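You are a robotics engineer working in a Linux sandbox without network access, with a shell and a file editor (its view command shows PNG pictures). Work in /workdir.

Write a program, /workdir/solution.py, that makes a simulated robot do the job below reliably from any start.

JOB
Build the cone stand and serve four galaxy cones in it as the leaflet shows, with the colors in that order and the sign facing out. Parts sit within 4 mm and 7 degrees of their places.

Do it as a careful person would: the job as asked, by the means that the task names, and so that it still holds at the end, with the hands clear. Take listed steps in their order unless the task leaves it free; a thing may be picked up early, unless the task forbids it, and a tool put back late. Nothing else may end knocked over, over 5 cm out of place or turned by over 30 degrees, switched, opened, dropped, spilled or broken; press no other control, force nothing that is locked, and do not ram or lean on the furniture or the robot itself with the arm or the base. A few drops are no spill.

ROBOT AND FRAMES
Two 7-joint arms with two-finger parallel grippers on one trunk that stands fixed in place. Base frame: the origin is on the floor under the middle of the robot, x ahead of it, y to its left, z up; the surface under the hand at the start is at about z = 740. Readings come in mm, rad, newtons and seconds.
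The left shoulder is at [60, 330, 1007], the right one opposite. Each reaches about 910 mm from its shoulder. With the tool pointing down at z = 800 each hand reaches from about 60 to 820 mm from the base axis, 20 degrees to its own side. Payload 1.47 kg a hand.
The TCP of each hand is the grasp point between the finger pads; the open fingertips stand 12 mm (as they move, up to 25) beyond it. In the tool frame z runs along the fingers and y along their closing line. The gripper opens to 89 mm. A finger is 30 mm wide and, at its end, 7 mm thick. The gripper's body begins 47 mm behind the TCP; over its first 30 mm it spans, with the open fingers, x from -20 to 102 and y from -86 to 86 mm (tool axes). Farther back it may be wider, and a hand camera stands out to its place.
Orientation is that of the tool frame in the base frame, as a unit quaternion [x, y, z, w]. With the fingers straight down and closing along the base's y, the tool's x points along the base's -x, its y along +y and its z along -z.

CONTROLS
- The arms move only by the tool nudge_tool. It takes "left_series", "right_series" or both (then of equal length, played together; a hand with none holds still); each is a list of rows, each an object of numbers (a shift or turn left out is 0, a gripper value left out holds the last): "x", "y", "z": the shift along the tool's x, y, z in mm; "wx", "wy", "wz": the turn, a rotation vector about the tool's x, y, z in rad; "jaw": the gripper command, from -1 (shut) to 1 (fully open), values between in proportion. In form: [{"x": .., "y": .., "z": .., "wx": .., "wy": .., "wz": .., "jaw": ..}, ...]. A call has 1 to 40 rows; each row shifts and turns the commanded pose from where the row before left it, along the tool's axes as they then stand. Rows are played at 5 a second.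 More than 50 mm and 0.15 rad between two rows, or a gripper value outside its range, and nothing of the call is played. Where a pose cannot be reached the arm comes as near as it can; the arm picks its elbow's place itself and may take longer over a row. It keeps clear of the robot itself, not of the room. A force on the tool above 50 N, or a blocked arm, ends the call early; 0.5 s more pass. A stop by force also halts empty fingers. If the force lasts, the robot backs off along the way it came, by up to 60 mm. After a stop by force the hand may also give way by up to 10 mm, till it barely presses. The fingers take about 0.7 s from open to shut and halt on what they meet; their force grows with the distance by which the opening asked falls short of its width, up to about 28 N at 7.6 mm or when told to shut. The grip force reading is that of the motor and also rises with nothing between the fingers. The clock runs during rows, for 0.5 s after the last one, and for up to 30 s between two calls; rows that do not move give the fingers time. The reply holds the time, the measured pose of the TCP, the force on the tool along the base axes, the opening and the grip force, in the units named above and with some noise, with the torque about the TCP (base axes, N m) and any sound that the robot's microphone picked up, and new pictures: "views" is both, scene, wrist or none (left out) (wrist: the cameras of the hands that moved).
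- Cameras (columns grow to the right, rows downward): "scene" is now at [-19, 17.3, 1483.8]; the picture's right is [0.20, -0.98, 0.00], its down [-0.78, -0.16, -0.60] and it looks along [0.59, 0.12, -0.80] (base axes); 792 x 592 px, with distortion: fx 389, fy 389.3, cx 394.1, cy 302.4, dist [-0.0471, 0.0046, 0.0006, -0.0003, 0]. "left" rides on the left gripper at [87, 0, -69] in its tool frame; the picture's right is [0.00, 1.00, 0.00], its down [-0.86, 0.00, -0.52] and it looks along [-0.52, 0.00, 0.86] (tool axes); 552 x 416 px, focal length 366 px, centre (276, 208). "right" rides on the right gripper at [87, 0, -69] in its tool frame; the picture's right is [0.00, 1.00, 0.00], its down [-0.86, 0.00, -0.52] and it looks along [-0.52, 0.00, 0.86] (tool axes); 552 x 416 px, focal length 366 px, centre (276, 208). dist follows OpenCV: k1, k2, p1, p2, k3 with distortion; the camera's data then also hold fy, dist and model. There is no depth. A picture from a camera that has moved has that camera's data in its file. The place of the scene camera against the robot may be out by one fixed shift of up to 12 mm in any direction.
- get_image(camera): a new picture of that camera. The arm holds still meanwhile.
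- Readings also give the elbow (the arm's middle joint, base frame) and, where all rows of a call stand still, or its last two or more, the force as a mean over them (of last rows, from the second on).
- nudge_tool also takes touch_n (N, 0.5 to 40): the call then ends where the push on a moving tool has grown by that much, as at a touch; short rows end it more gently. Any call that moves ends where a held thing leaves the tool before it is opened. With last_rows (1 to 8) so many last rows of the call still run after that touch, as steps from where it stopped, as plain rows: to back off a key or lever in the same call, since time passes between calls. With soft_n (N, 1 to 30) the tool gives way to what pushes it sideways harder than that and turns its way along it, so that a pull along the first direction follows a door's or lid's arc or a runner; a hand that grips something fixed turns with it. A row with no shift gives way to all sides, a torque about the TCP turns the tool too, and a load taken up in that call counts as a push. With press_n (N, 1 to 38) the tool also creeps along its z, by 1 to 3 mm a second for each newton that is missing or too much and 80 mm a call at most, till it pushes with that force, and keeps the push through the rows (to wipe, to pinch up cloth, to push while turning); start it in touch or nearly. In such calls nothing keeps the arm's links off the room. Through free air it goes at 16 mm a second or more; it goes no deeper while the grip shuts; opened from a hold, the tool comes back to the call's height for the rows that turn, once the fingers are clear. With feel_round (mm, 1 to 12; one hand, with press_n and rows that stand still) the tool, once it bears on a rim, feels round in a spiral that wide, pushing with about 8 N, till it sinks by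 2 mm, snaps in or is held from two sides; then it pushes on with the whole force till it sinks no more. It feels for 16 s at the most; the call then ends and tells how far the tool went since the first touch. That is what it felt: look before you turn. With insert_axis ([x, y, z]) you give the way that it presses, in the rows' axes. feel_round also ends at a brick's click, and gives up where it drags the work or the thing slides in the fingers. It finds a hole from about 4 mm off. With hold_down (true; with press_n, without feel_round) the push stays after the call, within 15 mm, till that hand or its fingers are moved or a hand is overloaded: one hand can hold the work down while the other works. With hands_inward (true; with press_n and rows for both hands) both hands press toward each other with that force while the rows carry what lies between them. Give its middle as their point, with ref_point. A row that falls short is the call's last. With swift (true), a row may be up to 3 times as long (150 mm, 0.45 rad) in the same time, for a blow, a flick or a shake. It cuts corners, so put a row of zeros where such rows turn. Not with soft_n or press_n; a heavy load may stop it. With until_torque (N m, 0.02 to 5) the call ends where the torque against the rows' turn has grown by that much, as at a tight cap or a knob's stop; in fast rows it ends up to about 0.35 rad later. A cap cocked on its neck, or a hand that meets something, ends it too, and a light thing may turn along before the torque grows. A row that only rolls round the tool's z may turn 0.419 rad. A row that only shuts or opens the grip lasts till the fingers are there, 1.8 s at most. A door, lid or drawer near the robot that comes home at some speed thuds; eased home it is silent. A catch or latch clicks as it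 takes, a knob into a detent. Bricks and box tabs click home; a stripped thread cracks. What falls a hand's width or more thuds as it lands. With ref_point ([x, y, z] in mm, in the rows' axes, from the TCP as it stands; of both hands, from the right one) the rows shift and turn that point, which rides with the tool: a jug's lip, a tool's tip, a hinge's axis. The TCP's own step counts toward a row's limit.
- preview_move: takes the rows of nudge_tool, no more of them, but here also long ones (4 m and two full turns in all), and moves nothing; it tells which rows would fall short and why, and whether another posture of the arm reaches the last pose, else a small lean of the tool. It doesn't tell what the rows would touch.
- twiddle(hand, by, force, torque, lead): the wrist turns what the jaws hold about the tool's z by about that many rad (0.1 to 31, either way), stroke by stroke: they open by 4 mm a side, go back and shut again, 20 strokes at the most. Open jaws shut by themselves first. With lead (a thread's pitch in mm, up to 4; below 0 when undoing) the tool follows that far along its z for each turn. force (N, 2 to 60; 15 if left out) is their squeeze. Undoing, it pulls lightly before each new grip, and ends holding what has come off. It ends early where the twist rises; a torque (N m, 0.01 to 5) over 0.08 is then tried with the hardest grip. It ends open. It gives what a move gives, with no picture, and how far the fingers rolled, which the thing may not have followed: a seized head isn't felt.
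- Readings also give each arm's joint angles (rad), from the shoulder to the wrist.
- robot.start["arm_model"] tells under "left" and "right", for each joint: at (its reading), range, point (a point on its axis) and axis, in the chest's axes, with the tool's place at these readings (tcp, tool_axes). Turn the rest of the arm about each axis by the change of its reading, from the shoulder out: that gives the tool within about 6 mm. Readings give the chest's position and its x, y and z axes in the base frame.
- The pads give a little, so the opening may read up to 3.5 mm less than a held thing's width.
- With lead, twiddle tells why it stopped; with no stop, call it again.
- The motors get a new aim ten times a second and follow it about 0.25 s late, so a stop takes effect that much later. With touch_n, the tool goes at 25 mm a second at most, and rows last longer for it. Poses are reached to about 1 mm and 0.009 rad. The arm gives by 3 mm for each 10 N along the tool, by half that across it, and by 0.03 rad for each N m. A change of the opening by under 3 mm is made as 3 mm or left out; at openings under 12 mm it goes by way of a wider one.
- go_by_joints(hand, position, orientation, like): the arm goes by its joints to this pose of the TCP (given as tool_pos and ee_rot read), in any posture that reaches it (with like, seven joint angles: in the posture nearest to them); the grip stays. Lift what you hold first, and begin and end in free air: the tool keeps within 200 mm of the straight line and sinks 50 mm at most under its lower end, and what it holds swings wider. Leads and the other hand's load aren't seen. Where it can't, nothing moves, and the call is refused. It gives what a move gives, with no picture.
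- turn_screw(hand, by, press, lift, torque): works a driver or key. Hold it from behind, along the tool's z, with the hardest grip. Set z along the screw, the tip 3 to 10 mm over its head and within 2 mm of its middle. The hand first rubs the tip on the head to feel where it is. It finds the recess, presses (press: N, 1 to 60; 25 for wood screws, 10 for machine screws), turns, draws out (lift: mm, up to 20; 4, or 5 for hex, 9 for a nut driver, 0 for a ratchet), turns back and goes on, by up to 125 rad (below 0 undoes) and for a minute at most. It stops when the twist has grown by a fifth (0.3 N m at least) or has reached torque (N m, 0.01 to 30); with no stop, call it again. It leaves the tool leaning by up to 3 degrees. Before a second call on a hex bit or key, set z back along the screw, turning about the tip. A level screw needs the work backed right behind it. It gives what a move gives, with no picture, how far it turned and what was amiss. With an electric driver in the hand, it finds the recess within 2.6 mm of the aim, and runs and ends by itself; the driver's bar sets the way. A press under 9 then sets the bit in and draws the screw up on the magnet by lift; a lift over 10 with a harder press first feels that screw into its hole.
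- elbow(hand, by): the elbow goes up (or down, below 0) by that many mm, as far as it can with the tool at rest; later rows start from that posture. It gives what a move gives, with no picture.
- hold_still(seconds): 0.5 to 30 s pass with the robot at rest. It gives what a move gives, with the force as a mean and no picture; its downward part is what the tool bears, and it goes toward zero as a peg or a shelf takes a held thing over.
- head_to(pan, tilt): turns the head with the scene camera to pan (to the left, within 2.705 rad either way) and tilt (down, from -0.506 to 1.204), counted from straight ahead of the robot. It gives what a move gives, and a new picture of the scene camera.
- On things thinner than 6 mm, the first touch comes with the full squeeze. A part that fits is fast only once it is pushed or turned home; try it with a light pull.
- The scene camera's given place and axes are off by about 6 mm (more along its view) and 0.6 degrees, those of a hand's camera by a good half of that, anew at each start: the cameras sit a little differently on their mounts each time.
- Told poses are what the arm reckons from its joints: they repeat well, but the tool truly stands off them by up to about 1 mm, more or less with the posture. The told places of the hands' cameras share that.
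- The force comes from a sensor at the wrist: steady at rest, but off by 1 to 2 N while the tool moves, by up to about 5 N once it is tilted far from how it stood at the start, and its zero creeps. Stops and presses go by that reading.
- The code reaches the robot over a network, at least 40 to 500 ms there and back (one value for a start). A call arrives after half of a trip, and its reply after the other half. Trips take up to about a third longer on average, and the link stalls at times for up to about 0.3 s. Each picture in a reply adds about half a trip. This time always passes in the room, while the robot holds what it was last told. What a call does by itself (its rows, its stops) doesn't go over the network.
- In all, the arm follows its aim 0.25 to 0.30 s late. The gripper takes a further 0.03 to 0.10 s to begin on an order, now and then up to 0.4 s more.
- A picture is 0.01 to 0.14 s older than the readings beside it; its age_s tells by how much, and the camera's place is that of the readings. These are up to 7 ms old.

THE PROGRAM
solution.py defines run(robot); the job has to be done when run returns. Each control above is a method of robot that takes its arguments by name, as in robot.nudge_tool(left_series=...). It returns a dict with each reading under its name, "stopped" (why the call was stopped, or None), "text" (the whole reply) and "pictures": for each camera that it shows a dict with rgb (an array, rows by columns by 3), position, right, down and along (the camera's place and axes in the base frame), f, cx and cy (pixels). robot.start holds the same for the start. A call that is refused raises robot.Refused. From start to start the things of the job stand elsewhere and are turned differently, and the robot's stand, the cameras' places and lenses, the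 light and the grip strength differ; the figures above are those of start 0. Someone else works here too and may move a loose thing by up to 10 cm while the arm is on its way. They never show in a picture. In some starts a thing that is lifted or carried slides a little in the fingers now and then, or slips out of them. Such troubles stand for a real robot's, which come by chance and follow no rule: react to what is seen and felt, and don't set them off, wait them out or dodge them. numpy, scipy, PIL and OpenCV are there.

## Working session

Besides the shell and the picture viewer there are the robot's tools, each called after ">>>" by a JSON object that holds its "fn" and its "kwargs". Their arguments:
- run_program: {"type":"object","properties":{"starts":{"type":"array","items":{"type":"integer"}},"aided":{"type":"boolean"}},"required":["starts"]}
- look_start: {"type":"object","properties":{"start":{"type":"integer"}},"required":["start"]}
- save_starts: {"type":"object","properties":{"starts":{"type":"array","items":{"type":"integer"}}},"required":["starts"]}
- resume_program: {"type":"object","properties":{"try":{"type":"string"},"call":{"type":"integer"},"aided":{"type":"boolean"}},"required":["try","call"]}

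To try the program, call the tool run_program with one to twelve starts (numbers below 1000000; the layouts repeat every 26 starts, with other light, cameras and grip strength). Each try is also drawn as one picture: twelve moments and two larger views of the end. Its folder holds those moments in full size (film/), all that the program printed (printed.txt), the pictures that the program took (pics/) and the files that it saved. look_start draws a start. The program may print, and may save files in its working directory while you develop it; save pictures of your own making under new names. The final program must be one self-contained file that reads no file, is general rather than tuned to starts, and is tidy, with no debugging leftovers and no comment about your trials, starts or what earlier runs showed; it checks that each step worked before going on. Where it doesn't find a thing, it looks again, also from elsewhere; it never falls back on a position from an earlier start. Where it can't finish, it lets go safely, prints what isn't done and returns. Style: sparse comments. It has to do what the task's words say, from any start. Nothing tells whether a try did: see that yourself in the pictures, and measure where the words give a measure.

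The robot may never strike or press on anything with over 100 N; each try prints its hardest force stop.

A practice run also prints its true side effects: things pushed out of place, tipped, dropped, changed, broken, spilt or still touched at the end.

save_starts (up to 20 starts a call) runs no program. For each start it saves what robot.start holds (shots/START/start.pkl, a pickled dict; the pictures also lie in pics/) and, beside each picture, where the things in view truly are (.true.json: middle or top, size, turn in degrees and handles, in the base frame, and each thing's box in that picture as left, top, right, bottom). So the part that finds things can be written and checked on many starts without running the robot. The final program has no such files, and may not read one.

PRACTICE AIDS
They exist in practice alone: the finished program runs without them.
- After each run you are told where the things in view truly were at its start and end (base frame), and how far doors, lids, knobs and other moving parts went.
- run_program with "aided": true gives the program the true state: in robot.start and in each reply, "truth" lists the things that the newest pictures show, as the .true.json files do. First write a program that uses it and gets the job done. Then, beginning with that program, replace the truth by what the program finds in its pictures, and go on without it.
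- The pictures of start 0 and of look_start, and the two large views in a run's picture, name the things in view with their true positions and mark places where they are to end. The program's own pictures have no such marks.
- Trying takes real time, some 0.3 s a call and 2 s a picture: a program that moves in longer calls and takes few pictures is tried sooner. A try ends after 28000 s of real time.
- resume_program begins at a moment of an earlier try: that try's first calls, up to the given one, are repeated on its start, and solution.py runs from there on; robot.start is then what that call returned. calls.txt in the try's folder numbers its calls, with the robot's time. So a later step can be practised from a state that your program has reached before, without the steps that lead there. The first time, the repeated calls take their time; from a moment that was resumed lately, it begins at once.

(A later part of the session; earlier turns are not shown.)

>>> {"fn": "run_program", "kwargs": {"starts": [1,4,5,6,7,8,9,10,11,12,13,14], "aided": true}}

```text
start 1: the program ran to its end; ended at 64 s after 43 calls; force stops 0; side effects: none; picture: runs/008_start1/film.png
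truly, at the start (base frame, mm): cone stand base middle [545.0, 71.0, 749.0], turned 2.0 degrees; galaxy sign middle [797.0, -115.0, 772.0], turned -90.0 degrees; stand pillar middle [616.0, 189.0, 782.0], turned -87.0 degrees; stand pillar middle [350.0, -128.0, 782.0], turned -39.0 degrees; holed rail middle [623.0, 481.0, 764.0], turned -2.0 degrees; waffle cone middle [580.0, 335.0, 754.0], turned 179.0 degrees; blue ice cream ball middle [711.0, -70.0, 771.0], turned 153.0 degrees; wafer roll middle [616.0, -148.0, 783.0], turned -90.0 degrees; waffle cone middle [682.0, 232.0, 754.0], turned -4.0 degrees; pink ice cream ball middle [542.0, 245.0, 762.0], turned 168.0 degrees; wafer roll middle [652.0, -148.0, 783.0], turned -90.0 degrees; waffle cone middle [718.0, 342.0, 754.0], turned -157.0 degrees; black ice cream ball middle [682.0, -208.0, 762.0], turned -70.0 degrees; wafer roll middle [688.0, -148.0, 783.0], turned -90.0 degrees; waffle cone middle [885.0, 520.0, 754.0], turned 165.0 degrees; purple ice cream ball middle [596.0, -60.0, 771.0], turned 120.0 degrees
truly, at the end (base frame, mm): cone stand base middle [545.0, 71.0, 749.0], turned 2.0 degrees; galaxy sign middle [797.0, -115.0, 772.0], turned -90.0 degrees; stand pillar middle [616.0, 189.0, 782.0], turned -87.0 degrees; stand pillar middle [350.0, -128.0, 782.0], turned -39.0 degrees; holed rail middle [623.0, 481.0, 764.0], turned -2.0 degrees; waffle cone middle [580.0, 335.0, 754.0], turned 179.0 degrees; blue ice cream ball middle [711.0, -70.0, 771.0], turned 153.0 degrees; wafer roll middle [616.0, -148.0, 783.0], turned -90.0 degrees; waffle cone middle [682.0, 232.0, 754.0], turned -4.0 degrees; pink ice cream ball middle [542.0, 245.0, 762.0], turned 168.0 degrees; wafer roll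 middle [652.0, -148.0, 783.0], turned -90.0 degrees; waffle cone middle [718.0, 342.0, 754.0], turned -157.0 degrees; black ice cream ball middle [682.0, -208.0, 762.0], turned -70.0 degrees; wafer roll middle [688.0, -148.0, 783.0], turned -90.0 degrees; waffle cone middle [885.0, 520.0, 754.0], turned 165.0 degrees; purple ice cream ball middle [596.0, -60.0, 771.0], turned 120.0 degrees

start 4: the program ran to its end; ended at 65 s after 43 calls; force stops 0; side effects: none; picture: runs/008_start4/film.png
truly, at the start (base frame, mm): cone stand base middle [464.0, 126.0, 749.0], turned 5.0 degrees; galaxy sign middle [797.0, -215.0, 772.0], turned -90.0 degrees; stand pillar middle [422.0, -116.0, 782.0], turned 63.0 degrees; stand pillar middle [678.0, -293.0, 782.0], turned -58.0 degrees; holed rail middle [651.0, 371.0, 764.0], turned 0.0 degrees; waffle cone middle [435.0, 402.0, 754.0], turned -148.0 degrees; blue ice cream ball middle [411.0, -224.0, 762.0], turned 168.0 degrees; wafer roll middle [616.0, -248.0, 783.0], turned -90.0 degrees; waffle cone middle [513.0, 256.0, 754.0], turned 117.0 degrees; pink ice cream ball middle [582.0, -157.0, 771.0], turned -57.0 degrees; wafer roll middle [652.0, -248.0, 783.0], turned -90.0 degrees; waffle cone middle [720.0, 536.0, 761.0], turned 170.0 degrees; black ice cream ball middle [923.0, -179.0, 762.0], turned 103.0 degrees; wafer roll middle [688.0, -248.0, 783.0], turned -90.0 degrees; waffle cone middle [877.0, 447.0, 754.0], turned 94.0 degrees; purple ice cream ball middle [448.0, -3.0, 762.0], turned -77.0 degrees
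truly, at the end (base frame, mm): cone stand base middle [464.0, 126.0, 749.0], turned 5.0 degrees; galaxy sign middle [797.0, -215.0, 772.0], turned -90.0 degrees; stand pillar middle [422.0, -116.0, 782.0], turned 63.0 degrees; stand pillar middle [678.0, -293.0, 782.0], turned -58.0 degrees; holed rail middle [651.0, 371.0, 764.0], turned 0.0 degrees; waffle cone middle [435.0, 402.0, 754.0], turned -148.0 degrees; blue ice cream ball middle [411.0, -224.0, 762.0], turned 168.0 degrees; wafer roll middle [616.0, -248.0, 783.0], turned -90.0 degrees; waffle cone middle [513.0, 256.0, 754.0], turned 117.0 degrees; pink ice cream ball middle [582.0, -157.0, 771.0], turned -57.0 degrees; wafer roll middle [652.0, -248.0, 783.0], turned -90.0 degrees; waffle cone middle [720.0, 536.0, 761.0], turned 170.0 degrees; black ice cream ball middle [923.0, -179.0, 762.0], turned 103.0 degrees; wafer roll middle [688.0, -248.0, 783.0], turned -90.0 degrees; waffle cone middle [877.0, 447.0, 754.0], turned 94.0 degrees; purple ice cream ball middle [448.0, -3.0, 762.0], turned -77.0 degrees

start 5: the program ran to its end; ended at 62 s after 43 calls; force stops 0; side effects: none; picture: runs/008_start5/film.png
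truly, at the start (base frame, mm): cone stand base middle [450.0, 120.0, 749.0], turned -175.0 degrees; galaxy sign middle [797.0, -165.0, 772.0], turned -90.0 degrees; stand pillar middle [593.0, 5.0, 782.0], turned 86.0 degrees; stand pillar middle [494.0, -6.0, 782.0], turned -73.0 degrees; holed rail middle [651.0, 421.0, 764.0], turned 0.0 degrees; waffle cone middle [532.0, 595.0, 754.0], turned 114.0 degrees; blue ice cream ball middle [890.0, -202.0, 762.0], turned -159.0 degrees; wafer roll middle [616.0, -198.0, 783.0], turned -90.0 degrees; waffle cone middle [360.0, 377.0, 754.0], turned -79.0 degrees; pink ice cream ball middle [692.0, -264.0, 762.0], turned -7.0 degrees; wafer roll middle [652.0, -198.0, 783.0], turned -90.0 degrees; waffle cone middle [601.0, 323.0, 754.0], turned 16.0 degrees; black ice cream ball middle [721.0, -85.0, 771.0], turned 82.0 degrees; wafer roll middle [688.0, -198.0, 783.0], turned -90.0 degrees; waffle cone middle [745.0, 583.0, 754.0], turned 108.0 degrees; purple ice cream ball middle [638.0, -101.0, 771.0], turned -105.0 degrees
truly, at the end (base frame, mm): cone stand base middle [450.0, 120.0, 749.0], turned -175.0 degrees; galaxy sign middle [797.0, -165.0, 772.0], turned -90.0 degrees; stand pillar middle [593.0, 5.0, 782.0], turned 86.0 degrees; stand pillar middle [494.0, -6.0, 782.0], turned -73.0 degrees; holed rail middle [651.0, 421.0, 764.0], turned 0.0 degrees; waffle cone middle [532.0, 595.0, 754.0], turned 114.0 degrees; blue ice cream ball middle [890.0, -202.0, 762.0], turned -159.0 degrees; wafer roll middle [616.0, -198.0, 783.0], turned -90.0 degrees; waffle cone middle [360.0, 377.0, 754.0], turned -79.0 degrees; pink ice cream ball middle [692.0, -264.0, 762.0], turned -7.0 degrees; wafer roll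 middle [652.0, -198.0, 783.0], turned -90.0 degrees; waffle cone middle [601.0, 323.0, 754.0], turned 16.0 degrees; black ice cream ball middle [721.0, -85.0, 771.0], turned 82.0 degrees; wafer roll middle [688.0, -198.0, 783.0], turned -90.0 degrees; waffle cone middle [745.0, 583.0, 754.0], turned 108.0 degrees; purple ice cream ball middle [638.0, -101.0, 771.0], turned -105.0 degrees

start 6: the program ran to its end; ended at 59 s after 43 calls; force stops 0; side effects: none; picture: runs/008_start6/film.png
truly, at the start (base frame, mm): cone stand base middle [511.0, 140.0, 749.0], turned -40.0 degrees; galaxy sign middle [866.0, -238.0, 772.0], turned -94.0 degrees; stand pillar middle [494.0, -145.0, 782.0], turned -151.0 degrees; stand pillar middle [692.0, -58.0, 782.0], turned -83.0 degrees; holed rail middle [701.0, 371.0, 764.0], turned 0.0 degrees; waffle cone middle [384.0, 441.0, 754.0], turned 23.0 degrees; blue ice cream ball middle [405.0, -247.0, 762.0], turned 23.0 degrees; wafer roll middle [683.0, -257.0, 783.0], turned -94.0 degrees; waffle cone middle [734.0, 252.0, 754.0], turned 20.0 degrees; pink ice cream ball middle [503.0, -73.0, 762.0], turned 178.0 degrees; wafer roll middle [719.0, -260.0, 783.0], turned -94.0 degrees; waffle cone middle [704.0, 516.0, 764.0], turned 164.0 degrees; black ice cream ball middle [588.0, -83.0, 762.0], turned -89.0 degrees; wafer roll middle [755.0, -263.0, 783.0], turned -94.0 degrees; waffle cone middle [897.0, 490.0, 757.0], turned 64.0 degrees; purple ice cream ball middle [611.0, -199.0, 771.0], turned 139.0 degrees
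truly, at the end (base frame, mm): cone stand base middle [511.0, 140.0, 749.0], turned -40.0 degrees; stand pillar middle [494.0, -145.0, 782.0], turned -151.0 degrees; stand pillar middle [692.0, -58.0, 782.0], turned -83.0 degrees; holed rail middle [701.0, 371.0, 764.0], turned 0.0 degrees; waffle cone middle [384.0, 441.0, 754.0], turned 23.0 degrees; blue ice cream ball middle [405.0, -247.0, 762.0], turned 23.0 degrees; wafer roll middle [683.0, -257.0, 783.0], turned -94.0 degrees; waffle cone middle [734.0, 252.0, 754.0], turned 20.0 degrees; pink ice cream ball middle [503.0, -73.0, 762.0], turned 178.0 degrees; wafer roll middle [719.0, -260.0, 783.0], turned -94.0 degrees; waffle cone middle [704.0, 516.0, 764.0], turned 164.0 degrees; black ice cream ball middle [588.0, -83.0, 762.0], turned -89.0 degrees; waffle cone middle [897.0, 490.0, 757.0], turned 64.0 degrees; purple ice cream ball middle [611.0, -199.0, 771.0], turned 139.0 degrees; cone leaflet middle [915.0, 105.0, 873.0], turned -90.0 degrees

start 7: the program ran to its end; ended at 73 s after 43 calls; force stops 0; side effects: none; picture: runs/008_start7/film.png
truly, at the start (base frame, mm): cone stand base middle [445.0, 74.0, 749.0], turned -22.0 degrees; galaxy sign middle [797.0, -215.0, 772.0], turned -90.0 degrees; stand pillar middle [628.0, -178.0, 791.0], turned -155.0 degrees; stand pillar middle [741.0, -155.0, 791.0], turned -152.0 degrees; holed rail middle [651.0, 371.0, 764.0], turned 0.0 degrees; waffle cone middle [529.0, 524.0, 754.0], turned -99.0 degrees; blue ice cream ball middle [725.0, -314.0, 762.0], turned 174.0 degrees; wafer roll middle [616.0, -248.0, 783.0], turned -90.0 degrees; waffle cone middle [488.0, 271.0, 754.0], turned 3.0 degrees; pink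 ice cream ball middle [678.0, 96.0, 762.0], turned 35.0 degrees; wafer roll middle [652.0, -248.0, 783.0], turned -90.0 degrees; waffle cone middle [615.0, 267.0, 754.0], turned -102.0 degrees; black ice cream ball middle [892.0, -273.0, 762.0], turned 37.0 degrees; wafer roll middle [688.0, -248.0, 783.0], turned -90.0 degrees; waffle cone middle [454.0, 464.0, 762.0], turned -116.0 degrees; purple ice cream ball middle [541.0, -187.0, 771.0], turned 170.0 degrees
truly, at the end (base frame, mm): cone stand base middle [445.0, 74.0, 749.0], turned -22.0 degrees; galaxy sign middle [797.0, -215.0, 772.0], turned -90.0 degrees; stand pillar middle [628.0, -178.0, 791.0], turned -155.0 degrees; stand pillar middle [741.0, -155.0, 791.0], turned -152.0 degrees; holed rail middle [651.0, 371.0, 764.0], turned 0.0 degrees; waffle cone middle [529.0, 524.0, 754.0], turned -99.0 degrees; blue ice cream ball middle [725.0, -314.0, 762.0], turned 174.0 degrees; wafer roll middle [616.0, -248.0, 783.0], turned -90.0 degrees; waffle cone middle [488.0, 271.0, 754.0], turned 3.0 degrees; pink ice cream ball middle [678.0, 96.0, 762.0], turned 35.0 degrees; wafer roll middle [652.0, -248.0, 783.0], turned -90.0 degrees; waffle cone middle [615.0, 267.0, 754.0], turned -102.0 degrees; black ice cream ball middle [892.0, -273.0, 762.0], turned 37.0 degrees; wafer roll middle [688.0, -248.0, 783.0], turned -90.0 degrees; waffle cone middle [454.0, 464.0, 762.0], turned -116.0 degrees; purple ice cream ball middle [541.0, -187.0, 771.0], turned 170.0 degrees

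start 8: the program ran to its end; ended at 58 s after 43 calls; force stops 0; side effects: none; picture: runs/008_start8/film.png
truly, at the start (base frame, mm): cone stand base middle [506.0, 132.0, 749.0], turned -10.0 degrees; galaxy sign middle [797.0, -215.0, 772.0], turned -90.0 degrees; stand pillar middle [391.0, -172.0, 782.0], turned -89.0 degrees; stand pillar middle [383.0, -14.0, 782.0], turned -27.0 degrees; holed rail middle [651.0, 371.0, 764.0], turned 0.0 degrees; waffle cone middle [396.0, 381.0, 754.0], turned 154.0 degrees; blue ice cream ball middle [486.0, -5.0, 762.0], turned -97.0 degrees; wafer roll middle [616.0, -248.0, 783.0], turned -90.0 degrees; waffle cone middle [700.0, 552.0, 754.0], turned 73.0 degrees; pink ice cream ball middle [343.0, -259.0, 762.0], turned 66.0 degrees; wafer roll middle [652.0, -248.0, 783.0], turned -90.0 degrees; waffle cone middle [617.0, 533.0, 762.0], turned -175.0 degrees; black ice cream ball middle [585.0, -315.0, 762.0], turned 88.0 degrees; wafer roll middle [688.0, -248.0, 783.0], turned -90.0 degrees; waffle cone middle [865.0, 501.0, 754.0], turned 169.0 degrees; purple ice cream ball middle [913.0, -161.0, 762.0], turned -128.0 degrees
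truly, at the end (base frame, mm): cone stand base middle [506.0, 132.0, 749.0], turned -10.0 degrees; galaxy sign middle [797.0, -215.0, 772.0], turned -90.0 degrees; stand pillar middle [391.0, -172.0, 782.0], turned -89.0 degrees; stand pillar middle [383.0, -14.0, 782.0], turned -27.0 degrees; holed rail middle [651.0, 371.0, 764.0], turned 0.0 degrees; waffle cone middle [396.0, 381.0, 754.0], turned 154.0 degrees; blue ice cream ball middle [486.0, -5.0, 762.0], turned -97.0 degrees; wafer roll middle [616.0, -248.0, 783.0], turned -90.0 degrees; waffle cone middle [700.0, 552.0, 754.0], turned 73.0 degrees; pink ice cream ball middle [343.0, -259.0, 762.0], turned 66.0 degrees; wafer roll middle [652.0, -248.0, 783.0], turned -90.0 degrees; waffle cone middle [617.0, 533.0, 762.0], turned -175.0 degrees; black ice cream ball middle [585.0, -315.0, 762.0], turned 88.0 degrees; wafer roll middle [688.0, -248.0, 783.0], turned -90.0 degrees; waffle cone middle [865.0, 501.0, 754.0], turned 169.0 degrees; purple ice cream ball middle [913.0, -161.0, 762.0], turned -128.0 degrees

start 9: the program ran to its end; ended at 61 s after 39 calls; force stops 0; side effects: none; picture: runs/008_start9/film.png
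truly, at the start (base frame, mm): cone stand base middle [531.0, 202.0, 749.0], turned -173.0 degrees; galaxy sign middle [797.0, -215.0, 772.0], turned -90.0 degrees; stand pillar middle [603.0, -308.0, 782.0], turned 77.0 degrees; stand pillar middle [895.0, -259.0, 782.0], turned -136.0 degrees; holed rail middle [651.0, 371.0, 764.0], turned 0.0 degrees; waffle cone middle [362.0, 465.0, 754.0], turned -22.0 degrees; blue ice cream ball middle [688.0, -105.0, 766.0], turned 158.0 degrees; wafer roll middle [616.0, -248.0, 783.0], turned -90.0 degrees; waffle cone middle [523.0, 542.0, 754.0], turned 91.0 degrees; pink ice cream ball middle [451.0, 60.0, 762.0], turned -128.0 degrees; wafer roll middle [652.0, -248.0, 783.0], turned -90.0 degrees; waffle cone middle [900.0, 493.0, 754.0], turned 20.0 degrees; black ice cream ball middle [696.0, 61.0, 762.0], turned 169.0 degrees; wafer roll middle [688.0, -248.0, 783.0], turned -90.0 degrees; waffle cone middle [705.0, 555.0, 754.0], turned -45.0 degrees; purple ice cream ball middle [403.0, -197.0, 762.0], turned 49.0 degrees
truly, at the end (base frame, mm): cone stand base middle [531.0, 202.0, 749.0], turned -173.0 degrees; stand pillar middle [603.0, -308.0, 782.0], turned 77.0 degrees; holed rail middle [651.0, 371.0, 764.0], turned 0.0 degrees; waffle cone middle [362.0, 465.0, 754.0], turned -22.0 degrees; blue ice cream ball middle [688.0, -105.0, 766.0], turned 158.0 degrees; wafer roll middle [616.0, -248.0, 783.0], turned -90.0 degrees; waffle cone middle [523.0, 542.0, 754.0], turned 91.0 degrees; pink ice cream ball middle [451.0, 60.0, 762.0], turned -128.0 degrees; wafer roll middle [652.0, -248.0, 783.0], turned -90.0 degrees; waffle cone middle [900.0, 493.0, 754.0], turned 20.0 degrees; black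 ice cream ball middle [696.0, 61.0, 762.0], turned 169.0 degrees; wafer roll middle [688.0, -248.0, 783.0], turned -90.0 degrees; waffle cone middle [705.0, 555.0, 754.0], turned -45.0 degrees; purple ice cream ball middle [403.0, -197.0, 762.0], turned 49.0 degrees; cone board middle [651.0, 420.0, 774.0], turned -90.0 degrees; cone leaflet middle [865.0, 105.0, 873.0], turned -90.0 degrees

start 10: the program ran to its end; ended at 66 s after 43 calls; force stops 0; side effects: none; picture: runs/008_start10/film.png
truly, at the start (base frame, mm): cone stand base middle [433.0, 38.0, 749.0], turned -174.0 degrees; galaxy sign middle [797.0, -215.0, 772.0], turned -90.0 degrees; stand pillar middle [653.0, -21.0, 782.0], turned 155.0 degrees; stand pillar middle [537.0, -134.0, 791.0], turned 12.0 degrees; holed rail middle [651.0, 371.0, 764.0], turned 0.0 degrees; waffle cone middle [385.0, 248.0, 754.0], turned 92.0 degrees; blue ice cream ball middle [666.0, -160.0, 771.0], turned -90.0 degrees; wafer roll middle [616.0, -248.0, 783.0], turned -90.0 degrees; waffle cone middle [650.0, 530.0, 754.0], turned 96.0 degrees; pink ice cream ball middle [634.0, -312.0, 762.0], turned 20.0 degrees; wafer roll middle [652.0, -248.0, 783.0], turned -90.0 degrees; waffle cone middle [345.0, 427.0, 754.0], turned 75.0 degrees; black ice cream ball middle [888.0, -230.0, 762.0], turned 84.0 degrees; wafer roll middle [688.0, -248.0, 783.0], turned -90.0 degrees; waffle cone middle [560.0, 215.0, 754.0], turned -20.0 degrees; purple ice cream ball middle [665.0, 185.0, 762.0], turned -98.0 degrees
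truly, at the end (base frame, mm): cone stand base middle [433.0, 38.0, 749.0], turned -174.0 degrees; galaxy sign middle [797.0, -215.0, 772.0], turned -90.0 degrees; stand pillar middle [653.0, -21.0, 782.0], turned 155.0 degrees; stand pillar middle [537.0, -134.0, 791.0], turned 12.0 degrees; holed rail middle [651.0, 371.0, 764.0], turned 0.0 degrees; waffle cone middle [385.0, 248.0, 754.0], turned 92.0 degrees; blue ice cream ball middle [666.0, -160.0, 771.0], turned -90.0 degrees; wafer roll middle [616.0, -248.0, 783.0], turned -90.0 degrees; waffle cone middle [650.0, 530.0, 754.0], turned 96.0 degrees; pink ice cream ball middle [634.0, -312.0, 762.0], turned 20.0 degrees; wafer roll middle [652.0, -248.0, 783.0], turned -90.0 degrees; waffle cone middle [345.0, 427.0, 754.0], turned 75.0 degrees; black ice cream ball middle [888.0, -230.0, 762.0], turned 84.0 degrees; wafer roll middle [688.0, -248.0, 783.0], turned -90.0 degrees; waffle cone middle [560.0, 215.0, 754.0], turned -20.0 degrees; purple ice cream ball middle [665.0, 185.0, 762.0], turned -98.0 degrees

start 11: the program ran to its end; ended at 52 s after 37 calls; force stops 0; side effects: none; picture: runs/008_start11/film.png
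truly, at the start (base frame, mm): cone stand base middle [659.0, 193.0, 749.0], turned -80.0 degrees; galaxy sign middle [797.0, -115.0, 772.0], turned -90.0 degrees; stand pillar middle [490.0, -212.0, 782.0], turned 70.0 degrees; stand pillar middle [413.0, 32.0, 782.0], turned -129.0 degrees; holed rail middle [651.0, 471.0, 764.0], turned 0.0 degrees; waffle cone middle [311.0, 287.0, 754.0], turned 111.0 degrees; blue ice cream ball middle [492.0, 152.0, 762.0], turned 130.0 degrees; wafer roll middle [616.0, -148.0, 783.0], turned -90.0 degrees; waffle cone middle [527.0, 328.0, 754.0], turned -42.0 degrees; pink ice cream ball middle [638.0, -205.0, 762.0], turned 18.0 degrees; wafer roll middle [652.0, -148.0, 783.0], turned -90.0 degrees; waffle cone middle [889.0, 525.0, 754.0], turned 30.0 degrees; black ice cream ball middle [898.0, -134.0, 762.0], turned 39.0 degrees; wafer roll middle [688.0, -148.0, 783.0], turned -90.0 degrees; waffle cone middle [590.0, 646.0, 754.0], turned -116.0 degrees; purple ice cream ball middle [384.0, -114.0, 762.0], turned 48.0 degrees
truly, at the end (base frame, mm): cone stand base middle [659.0, 193.0, 749.0], turned -80.0 degrees; galaxy sign middle [797.0, -115.0, 772.0], turned -90.0 degrees; stand pillar middle [490.0, -212.0, 782.0], turned 70.0 degrees; stand pillar middle [413.0, 32.0, 782.0], turned -129.0 degrees; holed rail middle [651.0, 471.0, 764.0], turned 0.0 degrees; waffle cone middle [311.0, 287.0, 754.0], turned 111.0 degrees; blue ice cream ball middle [492.0, 152.0, 762.0], turned 130.0 degrees; wafer roll middle [616.0, -148.0, 783.0], turned -90.0 degrees; waffle cone middle [527.0, 328.0, 754.0], turned -42.0 degrees; pink ice cream ball middle [638.0, -205.0, 762.0], turned 18.0 degrees; wafer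 roll middle [652.0, -148.0, 783.0], turned -90.0 degrees; waffle cone middle [889.0, 525.0, 754.0], turned 30.0 degrees; black ice cream ball middle [898.0, -134.0, 762.0], turned 39.0 degrees; wafer roll middle [688.0, -148.0, 783.0], turned -90.0 degrees; waffle cone middle [590.0, 646.0, 754.0], turned -116.0 degrees; purple ice cream ball middle [384.0, -114.0, 762.0], turned 48.0 degrees

start 12: the program ran to its end; ended at 64 s after 43 calls; force stops 0; side effects: none; picture: runs/008_start12/film.png
truly, at the start (base frame, mm): cone stand base middle [487.0, 191.0, 749.0], turned -1.0 degrees; galaxy sign middle [779.0, -228.0, 772.0], turned -78.0 degrees; stand pillar middle [348.0, -139.0, 782.0], turned 129.0 degrees; stand pillar middle [515.0, -97.0, 782.0], turned 16.0 degrees; holed rail middle [651.0, 371.0, 764.0], turned 0.0 degrees; waffle cone middle [720.0, 301.0, 770.0], turned 4.0 degrees; blue ice cream ball middle [616.0, -189.0, 771.0], turned 66.0 degrees; wafer roll middle [609.0, -297.0, 783.0], turned -78.0 degrees; waffle cone middle [890.0, 359.0, 756.0], turned -171.0 degrees; pink ice cream ball middle [554.0, 18.0, 762.0], turned -82.0 degrees; wafer roll middle [644.0, -290.0, 783.0], turned -78.0 degrees; waffle cone middle [477.0, 541.0, 754.0], turned 98.0 degrees; black ice cream ball middle [444.0, -38.0, 762.0], turned -43.0 degrees; wafer roll middle [679.0, -283.0, 783.0], turned -78.0 degrees; waffle cone middle [646.0, 535.0, 761.0], turned 149.0 degrees; purple ice cream ball middle [492.0, -223.0, 771.0], turned -115.0 degrees
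truly, at the end (base frame, mm): cone stand base middle [487.0, 191.0, 749.0], turned -1.0 degrees; stand pillar middle [348.0, -139.0, 782.0], turned 129.0 degrees; stand pillar middle [515.0, -97.0, 782.0], turned 16.0 degrees; holed rail middle [651.0, 371.0, 764.0], turned 0.0 degrees; waffle cone middle [720.0, 301.0, 770.0], turned 4.0 degrees; blue ice cream ball middle [616.0, -189.0, 771.0], turned 66.0 degrees; waffle cone middle [890.0, 359.0, 756.0], turned -171.0 degrees; pink ice cream ball middle [554.0, 18.0, 762.0], turned -82.0 degrees; waffle cone middle [477.0, 541.0, 754.0], turned 98.0 degrees; black ice cream ball middle [444.0, -38.0, 762.0], turned -43.0 degrees; waffle cone middle [646.0, 535.0, 761.0], turned 149.0 degrees; cone leaflet middle [880.0, 100.0, 873.0], turned -90.0 degrees; cone board middle [651.0, 420.0, 774.0], turned -90.0 degrees

start 13: the program ran to its end; ended at 58 s after 43 calls; force stops 0; side effects: none; picture: runs/008_start13/film.png
truly, at the start (base frame, mm): cone stand base middle [443.0, 75.0, 749.0], turned 93.0 degrees; galaxy sign middle [797.0, -215.0, 772.0], turned -90.0 degrees; stand pillar middle [750.0, -157.0, 791.0], turned -123.0 degrees; stand pillar middle [402.0, -152.0, 782.0], turned 156.0 degrees; holed rail middle [651.0, 371.0, 764.0], turned 0.0 degrees; waffle cone middle [383.0, 373.0, 754.0], turned 79.0 degrees; blue ice cream ball middle [624.0, -153.0, 771.0], turned 10.0 degrees; wafer roll middle [616.0, -248.0, 783.0], turned -90.0 degrees; waffle cone middle [673.0, 539.0, 754.0], turned -88.0 degrees; pink ice cream ball middle [688.0, -313.0, 762.0], turned -28.0 degrees; wafer roll middle [652.0, -248.0, 783.0], turned -90.0 degrees; waffle cone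 middle [538.0, 515.0, 764.0], turned -139.0 degrees; black ice cream ball middle [904.0, -167.0, 762.0], turned -154.0 degrees; wafer roll middle [688.0, -248.0, 783.0], turned -90.0 degrees; waffle cone middle [664.0, 273.0, 754.0], turned 86.0 degrees; purple ice cream ball middle [717.0, 104.0, 762.0], turned 173.0 degrees
truly, at the end (base frame, mm): cone stand base middle [443.0, 75.0, 749.0], turned 93.0 degrees; galaxy sign middle [797.0, -215.0, 772.0], turned -90.0 degrees; stand pillar middle [750.0, -157.0, 791.0], turned -123.0 degrees; stand pillar middle [402.0, -152.0, 782.0], turned 156.0 degrees; holed rail middle [651.0, 371.0, 764.0], turned 0.0 degrees; waffle cone middle [383.0, 373.0, 754.0], turned 79.0 degrees; blue ice cream ball middle [624.0, -153.0, 771.0], turned 10.0 degrees; wafer roll middle [616.0, -248.0, 783.0], turned -90.0 degrees; waffle cone middle [673.0, 539.0, 754.0], turned -88.0 degrees; pink ice cream ball middle [688.0, -313.0, 762.0], turned -28.0 degrees; wafer roll middle [652.0, -248.0, 783.0], turned -90.0 degrees; waffle cone middle [538.0, 515.0, 764.0], turned -139.0 degrees; black ice cream ball middle [904.0, -167.0, 762.0], turned -154.0 degrees; wafer roll middle [688.0, -248.0, 783.0], turned -90.0 degrees; waffle cone middle [664.0, 273.0, 754.0], turned 86.0 degrees; purple ice cream ball middle [717.0, 104.0, 762.0], turned 173.0 degrees

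start 14: the program ran to its end; ended at 56 s after 39 calls; force stops 0; side effects: none; picture: runs/008_start14/film.png
truly, at the start (base frame, mm): cone stand base middle [631.0, 100.0, 749.0], turned -88.0 degrees; galaxy sign middle [797.0, -215.0, 772.0], turned -90.0 degrees; stand pillar middle [662.0, -294.0, 782.0], turned 5.0 degrees; stand pillar middle [889.0, -161.0, 782.0], turned 77.0 degrees; holed rail middle [651.0, 371.0, 764.0], turned 0.0 degrees; waffle cone middle [784.0, 539.0, 761.0], turned -155.0 degrees; blue ice cream ball middle [611.0, -182.0, 771.0], turned 51.0 degrees; wafer roll middle [616.0, -248.0, 783.0], turned -90.0 degrees; waffle cone middle [643.0, 556.0, 754.0], turned 68.0 degrees; pink ice cream ball middle [506.0, 171.0, 762.0], turned 28.0 degrees; wafer roll middle [652.0, -248.0, 783.0], turned -90.0 degrees; waffle cone middle [420.0, 400.0, 754.0], turned -163.0 degrees; black ice cream ball middle [476.0, 78.0, 762.0], turned -28.0 degrees; wafer roll middle [688.0, -248.0, 783.0], turned -90.0 degrees; waffle cone middle [762.0, 470.0, 803.0], turned -90.0 degrees; purple ice cream ball middle [430.0, -92.0, 762.0], turned 117.0 degrees
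truly, at the end (base frame, mm): cone stand base middle [631.0, 100.0, 749.0], turned -88.0 degrees; galaxy sign middle [797.0, -215.0, 772.0], turned -90.0 degrees; stand pillar middle [662.0, -294.0, 782.0], turned 5.0 degrees; stand pillar middle [889.0, -161.0, 782.0], turned 77.0 degrees; holed rail middle [651.0, 371.0, 764.0], turned 0.0 degrees; waffle cone middle [784.0, 539.0, 761.0], turned -155.0 degrees; blue ice cream ball middle [611.0, -182.0, 771.0], turned 51.0 degrees; wafer roll middle [616.0, -248.0, 783.0], turned -90.0 degrees; waffle cone middle [643.0, 556.0, 754.0], turned 68.0 degrees; pink ice cream ball middle [506.0, 171.0, 762.0], turned 28.0 degrees; wafer roll middle [652.0, -248.0, 783.0], turned -90.0 degrees; waffle cone middle [420.0, 400.0, 754.0], turned -163.0 degrees; black ice cream ball middle [476.0, 78.0, 762.0], turned -28.0 degrees; wafer roll middle [688.0, -248.0, 783.0], turned -90.0 degrees; waffle cone middle [762.0, 470.0, 803.0], turned -90.0 degrees; purple ice cream ball middle [430.0, -92.0, 762.0], turned 117.0 degrees
```

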